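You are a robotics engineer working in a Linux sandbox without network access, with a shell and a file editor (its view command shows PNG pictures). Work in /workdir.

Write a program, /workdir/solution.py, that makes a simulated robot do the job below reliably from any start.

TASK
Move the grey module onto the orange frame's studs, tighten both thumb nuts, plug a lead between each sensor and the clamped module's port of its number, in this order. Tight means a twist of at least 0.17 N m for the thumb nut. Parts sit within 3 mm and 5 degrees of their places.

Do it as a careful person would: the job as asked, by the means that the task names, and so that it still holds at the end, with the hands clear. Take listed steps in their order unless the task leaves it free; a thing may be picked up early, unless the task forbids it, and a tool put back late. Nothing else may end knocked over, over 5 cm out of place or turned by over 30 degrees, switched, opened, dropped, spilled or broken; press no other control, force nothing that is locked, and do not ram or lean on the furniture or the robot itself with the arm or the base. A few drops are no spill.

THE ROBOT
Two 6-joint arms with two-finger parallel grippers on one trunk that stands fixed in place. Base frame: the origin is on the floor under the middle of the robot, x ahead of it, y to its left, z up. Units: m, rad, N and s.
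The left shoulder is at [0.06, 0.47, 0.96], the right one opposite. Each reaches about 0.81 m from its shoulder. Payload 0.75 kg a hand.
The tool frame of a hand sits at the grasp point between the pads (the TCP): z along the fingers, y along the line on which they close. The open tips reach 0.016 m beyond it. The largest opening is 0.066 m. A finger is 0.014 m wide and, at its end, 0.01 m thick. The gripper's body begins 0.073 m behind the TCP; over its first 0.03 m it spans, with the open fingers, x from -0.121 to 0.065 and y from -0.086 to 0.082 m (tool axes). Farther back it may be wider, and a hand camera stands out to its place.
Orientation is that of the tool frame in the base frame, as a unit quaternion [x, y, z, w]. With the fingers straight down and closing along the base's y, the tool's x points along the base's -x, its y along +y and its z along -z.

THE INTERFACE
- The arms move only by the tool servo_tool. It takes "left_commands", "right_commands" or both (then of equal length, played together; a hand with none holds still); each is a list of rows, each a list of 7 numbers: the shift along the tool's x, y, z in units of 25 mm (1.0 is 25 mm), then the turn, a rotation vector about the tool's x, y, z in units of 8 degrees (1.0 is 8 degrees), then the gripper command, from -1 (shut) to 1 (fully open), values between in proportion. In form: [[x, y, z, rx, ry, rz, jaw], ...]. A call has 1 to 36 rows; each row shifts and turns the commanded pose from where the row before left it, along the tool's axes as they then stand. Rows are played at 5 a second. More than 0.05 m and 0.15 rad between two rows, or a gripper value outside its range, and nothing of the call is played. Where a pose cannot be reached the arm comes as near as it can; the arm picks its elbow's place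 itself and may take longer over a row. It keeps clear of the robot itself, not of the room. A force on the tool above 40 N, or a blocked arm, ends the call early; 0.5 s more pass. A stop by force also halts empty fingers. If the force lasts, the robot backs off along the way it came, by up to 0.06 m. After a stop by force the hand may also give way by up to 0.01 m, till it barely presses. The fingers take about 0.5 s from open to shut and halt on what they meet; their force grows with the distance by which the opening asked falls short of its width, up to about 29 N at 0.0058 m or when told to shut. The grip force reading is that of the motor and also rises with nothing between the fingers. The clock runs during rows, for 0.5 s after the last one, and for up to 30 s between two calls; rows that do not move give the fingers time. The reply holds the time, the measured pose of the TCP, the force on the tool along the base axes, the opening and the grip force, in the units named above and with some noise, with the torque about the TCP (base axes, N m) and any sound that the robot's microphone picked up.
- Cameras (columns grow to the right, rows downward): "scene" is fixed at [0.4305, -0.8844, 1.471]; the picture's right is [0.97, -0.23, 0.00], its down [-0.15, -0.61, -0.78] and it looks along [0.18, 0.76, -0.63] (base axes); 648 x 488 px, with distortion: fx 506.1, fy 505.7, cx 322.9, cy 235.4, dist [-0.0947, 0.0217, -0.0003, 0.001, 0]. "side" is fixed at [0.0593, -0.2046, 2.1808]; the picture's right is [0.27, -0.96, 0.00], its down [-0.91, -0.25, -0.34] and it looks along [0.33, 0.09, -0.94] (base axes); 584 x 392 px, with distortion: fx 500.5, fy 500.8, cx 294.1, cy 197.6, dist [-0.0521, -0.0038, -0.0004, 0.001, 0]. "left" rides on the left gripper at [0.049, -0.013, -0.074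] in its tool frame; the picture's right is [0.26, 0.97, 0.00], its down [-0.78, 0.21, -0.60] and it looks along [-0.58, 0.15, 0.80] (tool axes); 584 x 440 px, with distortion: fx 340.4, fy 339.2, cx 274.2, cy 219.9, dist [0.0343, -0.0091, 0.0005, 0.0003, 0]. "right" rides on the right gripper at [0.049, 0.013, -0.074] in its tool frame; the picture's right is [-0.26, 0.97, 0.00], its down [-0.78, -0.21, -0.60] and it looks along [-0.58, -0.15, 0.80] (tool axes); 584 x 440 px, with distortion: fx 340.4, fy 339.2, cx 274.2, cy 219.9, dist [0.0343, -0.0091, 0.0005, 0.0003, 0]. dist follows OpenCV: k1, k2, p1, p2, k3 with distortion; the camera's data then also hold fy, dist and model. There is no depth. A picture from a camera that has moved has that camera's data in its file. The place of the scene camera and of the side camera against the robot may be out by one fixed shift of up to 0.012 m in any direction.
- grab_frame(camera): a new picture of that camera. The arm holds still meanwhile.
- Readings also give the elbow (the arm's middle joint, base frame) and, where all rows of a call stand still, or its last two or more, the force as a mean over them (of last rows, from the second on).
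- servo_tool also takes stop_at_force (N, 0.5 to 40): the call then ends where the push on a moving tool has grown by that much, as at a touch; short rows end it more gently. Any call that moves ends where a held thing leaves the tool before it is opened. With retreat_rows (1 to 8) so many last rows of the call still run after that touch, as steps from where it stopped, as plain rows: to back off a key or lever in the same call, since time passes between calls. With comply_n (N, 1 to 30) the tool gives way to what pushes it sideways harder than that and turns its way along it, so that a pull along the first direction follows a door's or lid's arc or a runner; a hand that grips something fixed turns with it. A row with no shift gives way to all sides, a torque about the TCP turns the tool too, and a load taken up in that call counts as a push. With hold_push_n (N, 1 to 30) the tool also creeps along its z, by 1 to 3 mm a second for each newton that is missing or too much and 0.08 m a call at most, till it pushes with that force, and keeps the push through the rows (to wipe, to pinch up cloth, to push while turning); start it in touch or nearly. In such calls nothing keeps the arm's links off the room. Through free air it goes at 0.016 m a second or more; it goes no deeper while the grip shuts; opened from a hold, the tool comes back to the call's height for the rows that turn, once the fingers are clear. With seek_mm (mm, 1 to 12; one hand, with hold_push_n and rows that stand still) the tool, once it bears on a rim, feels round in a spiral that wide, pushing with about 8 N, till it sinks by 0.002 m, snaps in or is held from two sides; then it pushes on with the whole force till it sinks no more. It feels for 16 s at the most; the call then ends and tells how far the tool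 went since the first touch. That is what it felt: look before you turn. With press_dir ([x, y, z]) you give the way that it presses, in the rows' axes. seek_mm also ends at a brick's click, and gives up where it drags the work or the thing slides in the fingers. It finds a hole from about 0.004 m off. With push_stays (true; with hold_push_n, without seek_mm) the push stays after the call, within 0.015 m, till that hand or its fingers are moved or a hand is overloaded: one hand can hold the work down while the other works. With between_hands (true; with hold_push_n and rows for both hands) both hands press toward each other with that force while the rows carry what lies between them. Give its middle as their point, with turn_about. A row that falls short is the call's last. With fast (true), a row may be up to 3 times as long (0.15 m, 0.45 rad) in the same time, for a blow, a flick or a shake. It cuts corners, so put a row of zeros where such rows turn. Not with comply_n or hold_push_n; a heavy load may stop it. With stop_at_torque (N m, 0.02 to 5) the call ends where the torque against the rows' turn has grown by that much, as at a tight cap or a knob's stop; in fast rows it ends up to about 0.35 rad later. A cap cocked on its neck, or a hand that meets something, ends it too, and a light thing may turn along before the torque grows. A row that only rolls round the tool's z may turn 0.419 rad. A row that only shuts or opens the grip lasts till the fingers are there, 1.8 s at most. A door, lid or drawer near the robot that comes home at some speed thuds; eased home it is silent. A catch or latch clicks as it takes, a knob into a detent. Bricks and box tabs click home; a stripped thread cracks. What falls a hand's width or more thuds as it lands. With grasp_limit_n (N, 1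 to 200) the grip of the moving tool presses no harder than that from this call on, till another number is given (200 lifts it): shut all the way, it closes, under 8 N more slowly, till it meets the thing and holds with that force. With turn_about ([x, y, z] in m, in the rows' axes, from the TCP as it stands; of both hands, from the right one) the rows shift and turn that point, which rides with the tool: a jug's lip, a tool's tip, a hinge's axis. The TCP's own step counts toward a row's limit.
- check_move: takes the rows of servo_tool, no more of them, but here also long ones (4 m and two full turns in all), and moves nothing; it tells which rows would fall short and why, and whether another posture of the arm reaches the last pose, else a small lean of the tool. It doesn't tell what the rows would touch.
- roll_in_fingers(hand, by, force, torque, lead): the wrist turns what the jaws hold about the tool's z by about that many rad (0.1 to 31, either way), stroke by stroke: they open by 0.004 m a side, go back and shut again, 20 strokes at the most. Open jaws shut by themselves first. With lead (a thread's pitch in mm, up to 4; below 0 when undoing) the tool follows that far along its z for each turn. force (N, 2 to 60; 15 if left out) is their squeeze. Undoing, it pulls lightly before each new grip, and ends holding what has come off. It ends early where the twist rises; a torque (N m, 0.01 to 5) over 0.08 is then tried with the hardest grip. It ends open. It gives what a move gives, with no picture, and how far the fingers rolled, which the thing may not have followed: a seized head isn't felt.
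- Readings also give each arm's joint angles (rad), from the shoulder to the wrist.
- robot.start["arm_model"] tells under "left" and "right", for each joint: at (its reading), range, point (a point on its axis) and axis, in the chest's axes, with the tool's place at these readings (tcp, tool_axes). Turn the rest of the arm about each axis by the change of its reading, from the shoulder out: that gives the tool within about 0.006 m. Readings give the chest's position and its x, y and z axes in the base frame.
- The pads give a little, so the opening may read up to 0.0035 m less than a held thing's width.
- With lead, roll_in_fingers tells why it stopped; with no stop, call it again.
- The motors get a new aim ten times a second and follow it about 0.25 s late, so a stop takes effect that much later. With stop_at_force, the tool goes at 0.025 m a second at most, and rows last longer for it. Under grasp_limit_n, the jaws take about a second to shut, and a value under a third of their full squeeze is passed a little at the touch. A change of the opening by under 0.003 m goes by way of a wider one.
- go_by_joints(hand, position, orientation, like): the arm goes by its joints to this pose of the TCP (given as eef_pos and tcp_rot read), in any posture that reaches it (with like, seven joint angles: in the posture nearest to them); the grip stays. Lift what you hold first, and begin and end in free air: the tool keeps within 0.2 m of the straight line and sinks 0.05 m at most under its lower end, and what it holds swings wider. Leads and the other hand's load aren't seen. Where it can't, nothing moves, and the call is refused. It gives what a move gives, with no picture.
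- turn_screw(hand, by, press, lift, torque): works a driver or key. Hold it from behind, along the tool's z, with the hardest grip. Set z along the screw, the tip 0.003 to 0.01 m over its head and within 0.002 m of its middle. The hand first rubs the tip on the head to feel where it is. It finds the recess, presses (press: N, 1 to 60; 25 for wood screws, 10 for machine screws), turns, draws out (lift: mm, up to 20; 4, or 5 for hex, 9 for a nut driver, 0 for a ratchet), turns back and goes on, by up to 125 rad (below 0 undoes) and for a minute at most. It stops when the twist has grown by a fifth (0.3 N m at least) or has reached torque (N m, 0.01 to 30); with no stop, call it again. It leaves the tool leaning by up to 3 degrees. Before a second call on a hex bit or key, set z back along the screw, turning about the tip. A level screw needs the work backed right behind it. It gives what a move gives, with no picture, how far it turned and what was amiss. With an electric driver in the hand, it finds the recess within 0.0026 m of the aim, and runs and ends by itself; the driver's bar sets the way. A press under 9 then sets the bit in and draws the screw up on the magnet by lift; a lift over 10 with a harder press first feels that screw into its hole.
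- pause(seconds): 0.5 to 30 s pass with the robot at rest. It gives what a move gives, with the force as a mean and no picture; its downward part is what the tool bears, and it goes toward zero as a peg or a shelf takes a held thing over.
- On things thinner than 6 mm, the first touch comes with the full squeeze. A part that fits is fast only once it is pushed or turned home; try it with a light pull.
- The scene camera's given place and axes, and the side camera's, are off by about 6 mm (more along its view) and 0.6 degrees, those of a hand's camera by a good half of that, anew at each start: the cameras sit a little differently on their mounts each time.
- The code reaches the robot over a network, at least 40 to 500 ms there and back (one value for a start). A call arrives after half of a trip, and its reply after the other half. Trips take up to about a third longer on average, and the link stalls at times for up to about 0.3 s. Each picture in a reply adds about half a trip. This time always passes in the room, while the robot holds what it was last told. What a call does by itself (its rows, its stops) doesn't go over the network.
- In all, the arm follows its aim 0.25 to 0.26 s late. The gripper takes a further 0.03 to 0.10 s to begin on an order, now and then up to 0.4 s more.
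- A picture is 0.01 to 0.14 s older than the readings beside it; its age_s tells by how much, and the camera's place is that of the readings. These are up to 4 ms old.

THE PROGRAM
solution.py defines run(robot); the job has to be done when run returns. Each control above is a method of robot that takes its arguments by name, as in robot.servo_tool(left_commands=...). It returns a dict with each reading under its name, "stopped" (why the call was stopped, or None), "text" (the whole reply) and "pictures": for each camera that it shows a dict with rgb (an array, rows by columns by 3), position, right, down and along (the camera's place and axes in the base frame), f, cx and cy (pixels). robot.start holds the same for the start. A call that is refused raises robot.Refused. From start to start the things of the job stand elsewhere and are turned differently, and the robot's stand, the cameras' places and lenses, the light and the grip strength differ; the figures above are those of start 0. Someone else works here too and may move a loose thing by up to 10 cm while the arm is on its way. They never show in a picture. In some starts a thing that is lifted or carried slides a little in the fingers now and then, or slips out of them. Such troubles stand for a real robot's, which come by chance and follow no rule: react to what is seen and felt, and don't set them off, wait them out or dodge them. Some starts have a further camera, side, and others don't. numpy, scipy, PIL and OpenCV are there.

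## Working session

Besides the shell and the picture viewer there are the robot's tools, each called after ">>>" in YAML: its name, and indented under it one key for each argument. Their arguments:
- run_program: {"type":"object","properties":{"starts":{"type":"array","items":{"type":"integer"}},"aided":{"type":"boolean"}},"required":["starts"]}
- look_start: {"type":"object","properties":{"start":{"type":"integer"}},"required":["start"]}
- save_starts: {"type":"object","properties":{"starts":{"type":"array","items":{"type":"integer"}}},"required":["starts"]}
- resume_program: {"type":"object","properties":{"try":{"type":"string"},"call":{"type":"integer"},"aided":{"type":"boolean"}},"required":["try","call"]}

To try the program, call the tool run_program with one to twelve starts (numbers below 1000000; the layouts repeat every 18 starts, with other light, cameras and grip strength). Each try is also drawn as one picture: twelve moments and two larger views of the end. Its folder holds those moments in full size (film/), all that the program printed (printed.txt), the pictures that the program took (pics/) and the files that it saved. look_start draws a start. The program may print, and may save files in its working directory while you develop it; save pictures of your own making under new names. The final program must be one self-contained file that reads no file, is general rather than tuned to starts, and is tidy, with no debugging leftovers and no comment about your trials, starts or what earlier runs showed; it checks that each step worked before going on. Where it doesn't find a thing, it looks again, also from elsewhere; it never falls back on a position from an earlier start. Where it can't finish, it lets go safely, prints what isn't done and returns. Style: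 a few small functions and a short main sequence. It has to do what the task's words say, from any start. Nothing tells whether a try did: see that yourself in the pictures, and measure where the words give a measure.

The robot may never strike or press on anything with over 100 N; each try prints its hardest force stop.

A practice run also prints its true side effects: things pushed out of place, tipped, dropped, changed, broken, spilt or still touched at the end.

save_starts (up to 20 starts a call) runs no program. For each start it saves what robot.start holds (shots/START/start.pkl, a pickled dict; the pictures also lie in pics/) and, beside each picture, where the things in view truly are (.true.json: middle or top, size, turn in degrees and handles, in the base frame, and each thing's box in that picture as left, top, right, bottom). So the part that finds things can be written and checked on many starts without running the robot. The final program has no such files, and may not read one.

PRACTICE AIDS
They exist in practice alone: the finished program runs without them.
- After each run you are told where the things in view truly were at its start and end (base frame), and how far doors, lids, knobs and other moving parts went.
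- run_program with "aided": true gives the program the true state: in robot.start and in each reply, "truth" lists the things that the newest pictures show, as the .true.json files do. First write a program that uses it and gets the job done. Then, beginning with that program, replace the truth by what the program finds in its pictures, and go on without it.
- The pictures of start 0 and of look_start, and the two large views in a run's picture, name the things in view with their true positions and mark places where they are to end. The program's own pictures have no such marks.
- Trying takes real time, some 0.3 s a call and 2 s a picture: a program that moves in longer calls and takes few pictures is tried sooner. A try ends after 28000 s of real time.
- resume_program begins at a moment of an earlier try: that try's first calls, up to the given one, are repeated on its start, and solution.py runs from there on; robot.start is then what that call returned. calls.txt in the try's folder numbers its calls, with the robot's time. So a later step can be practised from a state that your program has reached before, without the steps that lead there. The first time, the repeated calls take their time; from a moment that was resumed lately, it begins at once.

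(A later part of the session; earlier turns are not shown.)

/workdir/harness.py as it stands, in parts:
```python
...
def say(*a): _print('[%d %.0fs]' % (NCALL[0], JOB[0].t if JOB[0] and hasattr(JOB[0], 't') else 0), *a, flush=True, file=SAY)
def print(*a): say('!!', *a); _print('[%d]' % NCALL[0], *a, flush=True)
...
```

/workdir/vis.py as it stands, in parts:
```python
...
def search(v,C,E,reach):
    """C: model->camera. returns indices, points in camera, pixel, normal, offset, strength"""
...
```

View /workdir/v/end035_0.png

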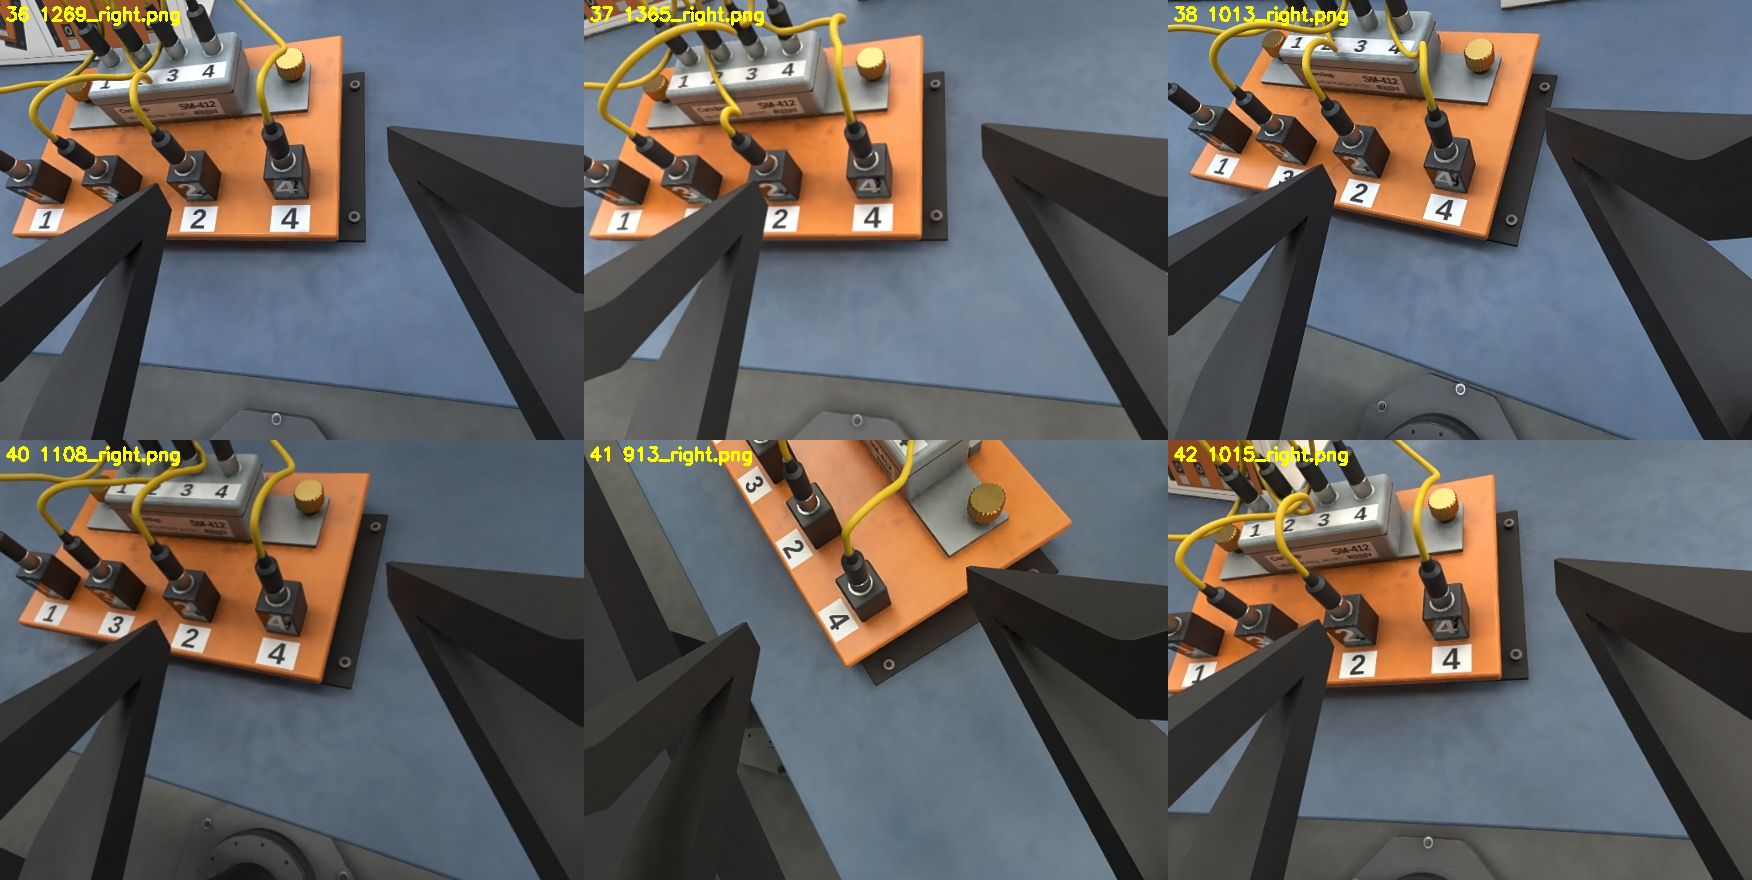

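View /workdir/v/end035_1.png

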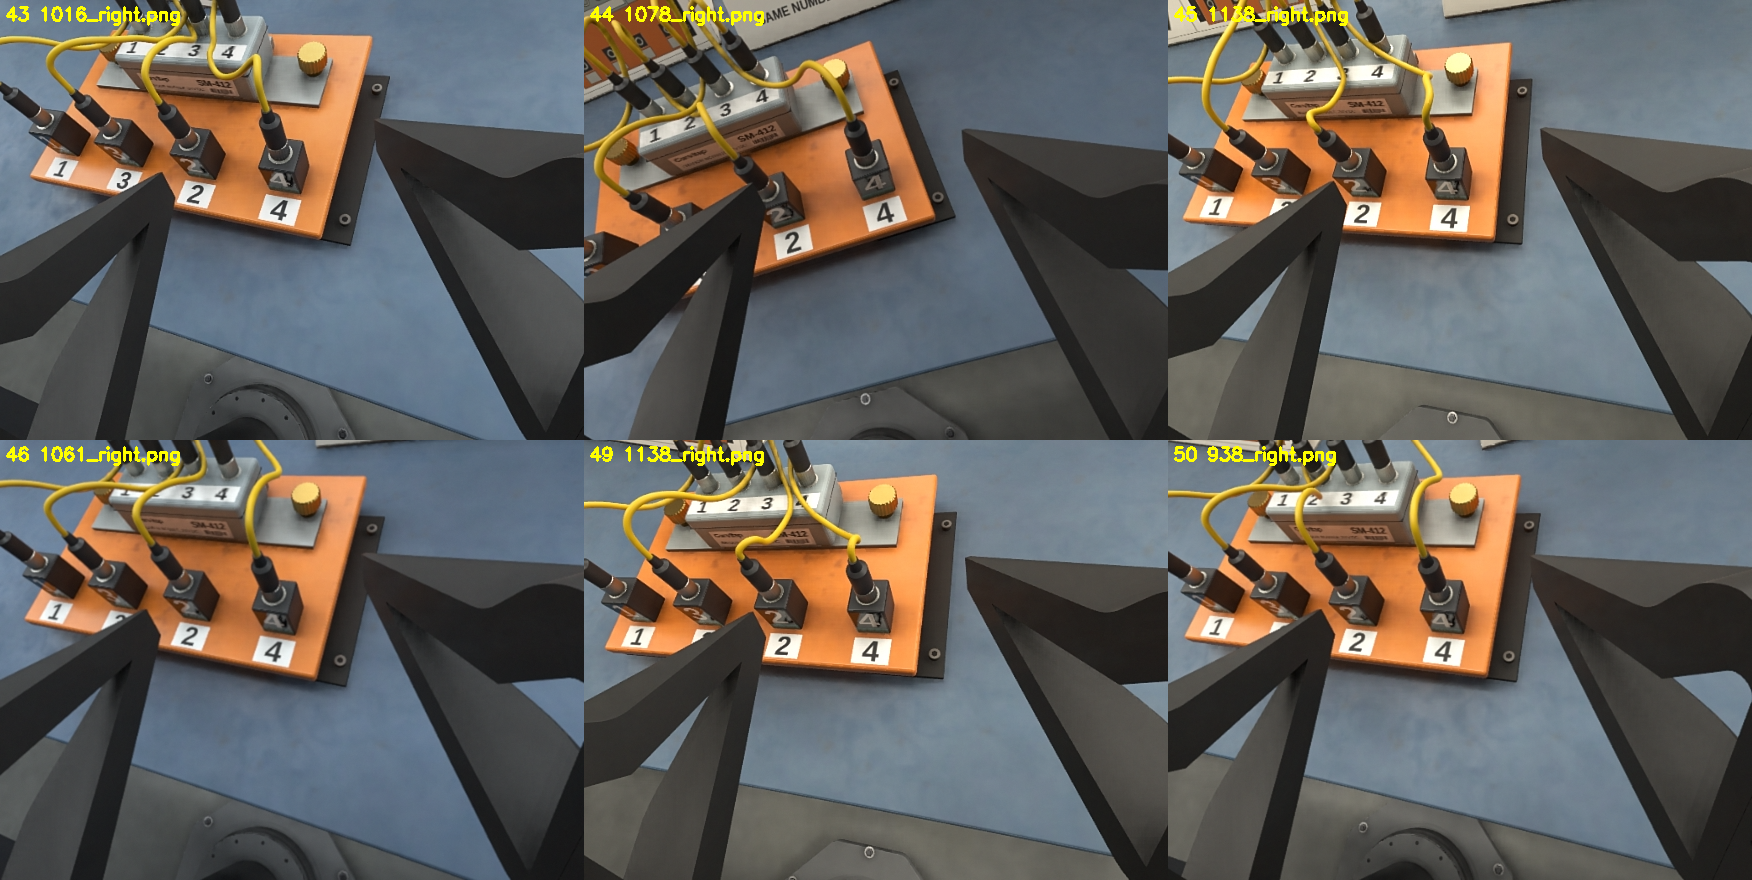

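```bash
cd /workdir && grep -v -E "servo_tool$|grab_frame$" runs/035_start37/calls.txt | head; echo ---; python3 - <<'E'
import glob,re
for f in sorted(glob.glob('runs/03[23]_start*/say.txt')):
    L=open(f).read().splitlines(); out=[]
    sw=[(i,l) for i,l in enumerate(L) if '   swing' in l]
    for k,(i,l) in enumerate(sw):
        nxt=sw[k+1][0] if k+1<len(sw) else 10**9
        if nxt-i>8:
            m=re.search(r'swing (-?\d+) \[.*?\] (-?[\d.]+)',l)
            out.append((m.group(1),m.group(2)))
    print(f.split('/')[1],out)
E
echo ---; grep -n -i -E "open\(|pickle|truth|#DEV|start [0-9]|trial|earlier run|debug|import " solution.py; grep -n "#" solution.py | grep -v -- "-----" | head -40; grep -n "print(" solution.py
```

```text
670 1820.5 s pause
696 1886.6 s pause
832 2150.2 s pause
853 2200.3 s pause
975 2496.1 s pause
979 2503.6 s pause
1002 2565.3 s pause
1042 2630.5 s pause
1126 2840.9 s pause
1147 2893.9 s pause
---
032_start0 [('40', '0.42'), ('39', '0.33')]
032_start1 []
032_start11 []
032_start12 [('40', '0.25'), ('41', '0.14')]
032_start13 [('40', '0.31')]
032_start16 []
032_start3 []
032_start4 []
032_start5 []
032_start7 []
032_start8 [('40', '0.31'), ('40', '0.38')]
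032_start9 []
033_start0 [('40', '0.3'), ('40', '0.16')]
033_start10 [('39', '0.3'), ('39', '0.31')]
033_start12 [('40', '0.25'), ('39', '0.22')]
033_start13 [('40', '0.33'), ('40', '0.1')]
033_start14 [('40', '0.09'), ('39', '0.14')]
033_start15 [('39', '0.25')]
033_start17 [('40', '0.42'), ('40', '0.29')]
033_start2 [('40', '0.33'), ('40', '0.18')]
033_start5 [('40', '0.32'), ('40', '0.1')]
033_start6 [('40', '0.37'), ('39', '0.34')]
033_start7 [('90', '0.12'), ('40', '0.13'), ('90', '0.14'), ('39', '0.29')]
033_start8 [('40', '0.42'), ('40', '0.33')]
---
2:import contextlib
3:import itertools
5:import cv2
6:import numpy as np
7:from scipy.spatial.transform import Rotation
114:# The wrist is kept bent one way and the elbow off straight, where rows can be followed.
205:    # -- keeping clear
263:    # -- moving
547:# Frame: origin on the middle of its plate, x from the sensors toward the studs.
554:# Module: origin under the middle of its flange; the ports in the order of their numbers.
557:SOCKETS = PORTS - [0, 0, .0013]  # where the collar of a plug comes to rest
560:# Nut: origin under its neck. Plug: origin on its tip, z toward the lead.
1083:        self.bias = np.zeros(3)  # how far from their measured places the sockets have been felt
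1666:HOLD, STUB, DROOP = .033, .04, .035  # where the pads take a plug; cable left under a pinch; the cable's bending radius
2350:PATIENCE = 3800  # seconds after which a step that goes wrong is not taken up again
2305:            print('A plug is missing from the socket at', socket.round(3))
2376:            print('At %.0f s, in %s: %s.' % (job.left.time, step.__name__, trouble))
2383:                print('At %.0f s, in %s: %s.' % (job.left.time, recover.__name__, trouble))
2422:    print('Not finished: %s.' % undone if undone else 'The module is clamped and all four leads are plugged in.')
```

```bash
cd /workdir && python3 - <<'E'
import glob,re
for f in sorted(glob.glob('runs/03[23]_start*/say.txt')):
    L=open(f).read().splitlines()
    sw=[(i,l) for i,l in enumerate(L) if '   swing' in l]
    for k,(i,l) in enumerate(sw):
        nxt=sw[k+1][0] if k+1<len(sw) else 10**9
        if nxt-i>8:
            row=[]
            for j,m in sw[max(k-5,0):k+1]:
                g=re.search(r'swing (-?\d+) \[.*?\] (-?[\d.]+) ([\d.]+) (.*)',m)
                row.append('%s° %s %s'%(g.group(1),g.group(2),re.sub(r'[\[\]\(\) ]','',g.group(4)).rsplit(',',1)[0].replace('0.7','.7')))
            after=re.search(r'\[\(.*',L[i+1]) 
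            print(f.split('/')[1],' | '.join(row),'=>',after.group(0) if after else '')
E
sed -n 1,60p src/64_nuts.py; cat harness.py | head -80
```

```text
032_start0 70° 0.12 .798 | 70° 0.14 .797 | 70° 0.13 .797 | 70° 0.21 .797 | 19° -0.18 .797 | 40° 0.42 .797 => [(0.797, -174.0)]
032_start0 90° 0.04 .798 | 90° 0.11 .798 | 91° 0.05 .797 | 91° 0.09 .797 | 49° -0.27 .797 | 39° 0.33 .797 => [(0.797, -38.0)]
032_start12 75° 0.19 .798 | 76° 0.11 .797 | 75° 0.17 .797 | 76° 0.19 .797 | 39° -0.17 .797 | 40° 0.25 .797 => [(0.797, -152.0)]
032_start12 81° 0.06 .798 | 80° 0.1 .797 | 80° 0.1 .797 | 80° 0.25 .797 | 26° -0.15 .797 | 41° 0.14 .797 => [(0.797, -14.0)]
032_start13 80° 0.11 .798 | 80° 0.11 .797 | 80° 0.13 .797 | 58° 0.28 .797 | 9° -0.08 .797 | 40° 0.31 .797 => [(0.797, -3.0)]
032_start8 95° 0.17 .798 | 95° 0.18 .797 | 95° 0.17 .797 | 96° 0.3 .797 | 8° -0.17 .797 | 40° 0.31 .797 => [(0.797, 26.0)]
032_start8 325° 0.12 0.8 | 325° 0.12 .799 | 325° 0.08 .798 | 325° 0.1 .797 | 146° -0.24 .797 | 40° 0.38 .797 => [(0.797, -9.0)]
033_start0 71° 0.11 .798,54.0 | 70° 0.15 .797,-15.0 | 70° 0.15 .797,-89.0 | 70° 0.32 .797,-155.0 | 21° -0.25 .797,-162.0 | 40° 0.3 .797,-168.0 => [(0.797, -168.0, 0)]
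033_start0 91° 0.03 .798,175.0 | 90° 0.13 .797,85.0 | 91° 0.08 .797,-5.0 | 90° 0.17 .797,-95.0 | 15° -0.35 .797,-108.0 | 40° 0.16 .797,-110.0 => [(0.797, -110.0, 0)]
033_start10 325° 0.08 .799,173.0 | 325° 0.14 .798,-154.0 | 325° 0.16 .797,-120.0 | 149° 0.14 .797,103.0 | 11° -0.23 .797,96.0 | 39° 0.3 .797,94.0 => [(0.797, 93.0, 0)]
033_start10 330° 0.13 0.8,69.0 | 329° 0.14 .799,100.0 | 330° 0.1 .798,130.0 | 330° 0.13 .797,160.0 | 115° -0.33 .797,44.0 | 39° 0.31 .797,39.0 => [(0.797, 39.0, 0)]
033_start12 75° 0.12 .798,97.0 | 75° 0.15 .797,22.0 | 74° 0.14 .797,-49.0 | 75° 0.17 .797,-126.0 | 20° -0.27 .797,-133.0 | 40° 0.25 .797,-141.0 => [(0.797, -141.0, 0)]
033_start12 80° 0.08 .798,-127.0 | 80° 0.08 .797,147.0 | 81° 0.08 .797,58.0 | 80° 0.28 .797,-4.0 | 25° -0.12 .797,-6.0 | 39° 0.22 .797,-9.0 => [(0.797, -9.0, 0)]
033_start13 80° 0.14 .798,-136.0 | 80° 0.19 .797,142.0 | 80° 0.18 .797,63.0 | 61° 0.26 .797,6.0 | 3° -0.2 .797,4.0 | 40° 0.33 .797,-2.0 => [(0.797, -2.0, 0)]
033_start13 80° 0.14 .798,-178.0 | 80° 0.12 .797,103.0 | 80° 0.11 .797,23.0 | 80° 0.13 .797,-62.0 | 44° -0.14 .797,-89.0 | 40° 0.1 .797,-90.0 => [(0.797, -90.0, 0)]
033_start14 110° 0.2 .798,140.0 | 110° 0.16 .798,28.0 | 110° 0.17 .798,-77.0 | 110° 0.13 .797,170.0 | 103° -0.4 .797,67.0 | 40° 0.09 .797,52.0 => [(0.797, 52.0, 0)]
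033_start14 330° 0.05 0.8,12.0 | 329° 0.12 .799,42.0 | 330° 0.11 .798,72.0 | 330° 0.11 .797,102.0 | 108° -0.29 .797,-7.0 | 39° 0.14 .797,-13.0 => [(0.797, -13.0, 0)]
033_start15 330° 0.11 0.8,-63.0 | 330° 0.1 .799,-33.0 | 330° 0.11 .798,-4.0 | 330° 0.11 .797,27.0 | 113° -0.25 .797,-86.0 | 39° 0.25 .797,-90.0 => [(0.797, -90.0, 0)]
033_start17 76° 0.08 .798,152.0 | 75° 0.17 .798,79.0 | 76° 0.09 .797,2.0 | 75° 0.14 .797,-73.0 | 61° -0.18 .797,-134.0 | 40° 0.42 .797,-147.0 => [(0.797, -147.0, 0)]
033_start17 330° 0.11 0.8,-90.0 | 330° 0.12 .799,-60.0 | 330° 0.09 .798,-31.0 | 330° 0.08 .797,-1.0 | 101° -0.31 .797,-102.0 | 40° 0.29 .797,-113.0 => [(0.797, -113.0, 0)]
033_start2 125° 0.16 .798,-137.0 | 125° 0.16 .798,98.0 | 125° 0.13 .797,-28.0 | 102° 0.12 .797,-120.0 | 3° -0.24 .797,-120.0 | 40° 0.33 .797,-128.0 => [(0.797, -129.0, 0)]
033_start2 91° 0.13 .798,-126.0 | 90° 0.09 .797,144.0 | 90° 0.14 .797,55.0 | 91° 0.25 .797,-35.0 | 7° -0.28 .797,-42.0 | 40° 0.18 .797,-52.0 => [(0.797, -52.0, 0)]
033_start5 330° 0.15 0.8,135.0 | 330° 0.12 .799,165.0 | 330° 0.08 .798,-165.0 | 330° 0.13 .797,-135.0 | 108° -0.25 .797,117.0 | 40° 0.32 .797,111.0 => [(0.797, 111.0, 0)]
033_start5 330° 0.11 .799,-21.0 | 330° 0.06 .798,9.0 | 330° 0.11 .797,39.0 | 120° 0.12 .797,-81.0 | 41° -0.24 .797,-123.0 | 40° 0.1 .797,-125.0 => [(0.797, -125.0, 0)]
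033_start6 75° 0.08 .798,49.0 | 75° 0.09 .797,-27.0 | 75° 0.12 .797,-101.0 | 75° 0.26 .797,-166.0 | 2° -0.11 .797,-168.0 | 40° 0.37 .797,-175.0 => [(0.797, -175.0, 0)]
033_start6 330° 0.13 0.8,59.0 | 330° 0.14 .799,89.0 | 330° 0.14 .798,118.0 | 330° 0.15 .797,148.0 | 106° -0.36 .797,41.0 | 39° 0.34 .797,36.0 => [(0.797, 36.0, 0)]
033_start7 90° 0.12 0.803,-159.0 => 
033_start7 325° 0.12 .798,95.0 | 325° 0.12 .798,140.0 | 150° 0.08 .797,-11.0 | 57° 0.17 .797,-69.0 | 17° -0.2 .797,-87.0 | 40° 0.13 .797,-93.0 => [(0.797, -93.0, 0)]
033_start7 325° 0.12 .798,140.0 | 150° 0.08 .797,-11.0 | 57° 0.17 .797,-69.0 | 17° -0.2 .797,-87.0 | 40° 0.13 .797,-93.0 | 90° 0.14 0.803,-168.0 => 
033_start7 330° 0.13 .798,70.0 | 330° 0.11 .797,101.0 | 120° 0.1 .797,-19.0 | 57° 0.14 .797,-76.0 | 26° -0.15 .797,-102.0 | 39° 0.29 .797,-104.0 => [(0.797, -104.0, 0)]
033_start8 95° 0.16 .798,176.0 | 95° 0.14 .798,86.0 | 95° 0.18 .797,-5.0 | 95° 0.16 .797,-94.0 | 54° -0.07 .797,-141.0 | 40° 0.42 .797,-151.0 => [(0.797, -151.0, 0)]
033_start8 324° 0.11 0.8,99.0 | 325° 0.17 .799,134.0 | 325° 0.12 .798,170.0 | 325° 0.1 .798,-150.0 | 231° -0.21 .797,-24.0 | 40° 0.33 .797,-34.0 => [(0.797, -34.0, 0)]


# ---------------------------------------------------------------- the thumb nuts

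NUT_BALLS, NUT_OPENING, THREAD, PITCH, TWIST = np.array([[0, 0, .013, .012]]), .04, .006, .001, .17
NUT_BOX, NUT_TILTS = ((-.011, -.011, 0), (.011, .011, NUT_HEIGHT)), np.array([0, 10, 20, 25, 30, 35, 40, 45]) * DEG


def nut_grip(azimuth, tilt):
    """Pose of a tool that holds a nut, from the nut's foot."""
    R = leaning(azimuth, tilt)
    return pose(R, .015 * Z - R @ [.0027, 0, .009])


def azimuth_of(T):
    return heading(np.cross(T[:3, 1], Z))


def facing(grip, azimuth):
    """A grip on a round part, turned about the part's axis to this azimuth."""
    return flat(0, 0, 0, azimuth - azimuth_of(grip)) @ grip


def place_nuts(job, nuts):
    """Notes the poses of the loose nuts."""
    job.nuts = nuts
    job.room.clear('nut')
    for k, nut in enumerate(nuts):
        job.room.put(('nut', k), nut, *NUT_BOX)
        job.room.open_up(head(nut))


def arcs(arm, foot, tilt, lifts, margin=2 * MM):
    """Runs of azimuths, clockwise, at which the open hand can stand round a nut."""
    azimuths = heading(foot - arm.shoulder) + np.arange(170, -171, -5) * DEG
    qs = np.array([arm.joints_for(shifted([nut_grip(a, tilt) for a in azimuths], foot + lift * Z)) for lift in lifts])
    good = (arm.slack(qs).min(0) > .04) & (qs[..., 2].min(0) > .7)
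    good &= np.min([arm.clearance(q, NUT_OPENING, True) for q in qs], 0) > margin
    good[1:] &= np.abs(np.diff(qs, axis=1)).max((0, 2)) < .3
    return [np.array([a for a, _ in run]) for ok, run in itertools.groupby(zip(azimuths, good), lambda x: x[1]) if ok]


def stroke(arm, foot, tilt):
    """Azimuths of the longest stroke that turns a nut with this tilt."""
    return max(arcs(arm, foot, tilt, (0, .012)), key=len, default=[])


def stud_foot(job, arm):
    """Where a tight nut stands on the stud of this arm's side."""
    return apply(job.room.frame, STUDS[job.arms.index(arm)] * [1, 1, 0] + (SEAT[2, 3] + FLANGE[2]) * Z)


def loose_nuts(job, view, point, half):
    """Poses of the nuts that a view shows on the table or the plate near a point, but not on a stud."""
    room, eye, found = job.room, view.T[:3, 3], []
    taken = [stud_foot(job, arm) + (NUT_HEAD + THREAD / 2) * Z for arm in job.arms]

    def is_new(p):
        return all(between(p - eye, q - eye) * norm(q - eye) > .011 for q in taken)

import pickle, time, traceback, sys, os
np.set_printoptions(precision=2, suppress=True, linewidth=170)
LOG, TAG, JOB, NCALL, FAULTS, STEP = [], [''], [None], [0], [], [0]
def tag(t): TAG[0] = t; say('--', t)
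_print, SAY, MOVES = print, open('say.txt', 'w'), []
def say(*a): _print('[%d %.0fs]' % (NCALL[0], JOB[0].t if JOB[0] and hasattr(JOB[0], 't') else 0), *a, flush=True, file=SAY)
def print(*a): say('!!', *a); _print('[%d]' % NCALL[0], *a, flush=True)
_play = Arm.play
def play(self, aims, **options):
    e = dict(hand=self.hand, tag=TAG[0], aim0=self.aim.copy(), before=self.reading, aims=np.array(aims), strain=self.strain.copy(), options=options, held=self.held, offsets=self.offsets)
    MOVES.append(e)
    for f in FAULTS:
        if f[:2] == [STEP[0], TAG[0]] and (a := getattr(JOB[0], f[2])).held:
            f[3] -= 1
            if f[3] == 0: say('FAULT', f); a.call('servo_tool', **{a.hand + '_commands': [[0] * 6 + [min(1, 2 * (a.width + .015) / WIDEST - 1)]] * 5 + [[0] * 6 + [-1]] * 3})
    try:
        r = _play(self, aims, **options); e.update(short=r['short'], torque=r[self.hand + '_wrist_torque']); return r
    finally: e.update(after=self.reading, n=NCALL[0], force=self.force, width=self.width)
Arm.play = play
def mmdeg(g): return np.round(g * np.r_[[1000] * 3, [57.3] * 3], 1)
_look = look
def look(arm):
    v = _look(arm)
    LOG.append(dict(tag=TAG[0], hand=arm.hand, n=NCALL[0], jpg=cv2.imencode('.jpg', v.rgb, [cv2.IMWRITE_JPEG_QUALITY, 97, cv2.IMWRITE_JPEG_SAMPLING_FACTOR, cv2.IMWRITE_JPEG_SAMPLING_FACTOR_444])[1], focal=v.focal, centre=v.centre, dist=v.dist, T=v.T, reading=v.reading,
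                    rounding=v.rounding, gape=v.gape, lens=arm.lens, offsets=arm.offsets, pose=arm.pose, frame=arm.room.frame, truth=JOB[0].truth if JOB[0] else None))
    return v
class Spy:
    def __init__(s, robot): s.robot, s.start, s.Refused = robot, robot.start, robot.Refused
    def __getattr__(s, name):
        def call(**k):
            r = getattr(s.robot, name)(**k); NCALL[0] += 1
            if JOB[0]:
                JOB[0].t = r.get('time', getattr(JOB[0], 't', 0))
                if 'truth' in r: JOB[0].truth = r['truth']
            if name != 'grab_frame':
                x = extra(r)
                if x: say(name, {a: b for a, b in k.items() if 'commands' not in a}, '|', x)
            return r
        return call
def extra(r): return ' / '.join(l for l in r['text'].split('\n') if not l.startswith(('time', 'left_', 'right_', 'chest', 'left joints', 'right joints', 'stops so far')))
def tr(job, name): return [np.round(np.array(t['centre']) * 1000) for t in job.truth or [] if name in t['name']]
def checkpoint(job, name):
    rb = job.robot; job.robot = None
    for a in job.arms: a.robot = None
    pickle.dump((job, NCALL[0]), open('ck_%s.pkl' % name, 'wb')) if False else pickle.dump((flatten(job), NCALL[0]), open('ck_%s.pkl' % name, 'wb'))
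    job.robot = rb
    for a in job.arms: a.robot = rb
    print('CHECKPOINT', name, 'call', NCALL[0])
def flatten(job):
    c = job.calibration
    return dict(job={k: v for k, v in job.__dict__.items() if k not in ('robot', 'room', 'left', 'right', 'arms', 'calibration')}, room=job.room.__dict__,
                arms=[{k: v for k, v in a.__dict__.items() if k not in ('robot', 'room', 'other')} for a in job.arms],
                cal={k: v for k, v in c.__dict__.items() if k not in ('arms', 'room')})
def restore(job, path):
    d, NCALL[0] = pickle.load(open(path, 'rb'))
    job.__dict__.update(d['job']); job.room.__dict__.update(d['room'])
    for a, x in zip(job.arms, d['arms']): a.__dict__.update(x); a.note(job.robot.start)
    JOB[0].t = job.robot.start['time']
    job.calibration = Calibration(job.arms, job.room); job.calibration.__dict__.update(d['cal'])
def run(robot):
    job = JOB[0] = Job(Spy(robot)); job.truth = job.truth0 = robot.start.get('truth'); t0 = time.process_time()
    try: experiment(job)
    except Exception: say(traceback.format_exc()); print(traceback.format_exc()[-500:])
    finally:
        pickle.dump(LOG, open('log.pkl', 'wb')); pickle.dump(MOVES, open('moves.pkl', 'wb')); print('cpu', round(time.process_time() - t0))
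def start_no(): return int(os.getcwd().split('start')[-1].split('_')[0])
SURVEYS = {4: '009', 1: '009', 0: '019', 5: '019', 9: '019', 13: '019'}
def begin(job):
    if job.robot.start['time'] > 1: restore(job, '/workdir/runs/%s_start%d/ck_survey.pkl' % (SURVEYS[start_no()], start_no()))
    else: tag('survey'); survey(job); checkpoint(job, 'survey')
def nut_truth(foot): return [(t['centre'][2], t['yaw'], t['tilt']) for t in JOB[0].truth or [] if 'nut' in t['name'] and norm(t['centre'] - foot) < .03]
def plug_truth(T):
    P = [t for t in JOB[0].truth or [] if t['name'] == 'lead plug' and norm(t['centre'] - apply(T, .027 * Z)) < .04]
    return [('true', np.round((t['centre'] - apply(T, .027 * Z)) * 1000, 1), t['tilt'], 'est', round(between(T[:3, 2], Z) / DEG)) for t in P]
def film(job, n=1, cam='scene'):
    r = job.robot.grab_frame(camera=cam); say('film', [(t['centre'], t['tilt']) for t in job.truth or [] if t['name'] == 'lead plug' and t['centre'][2] > .76])
```

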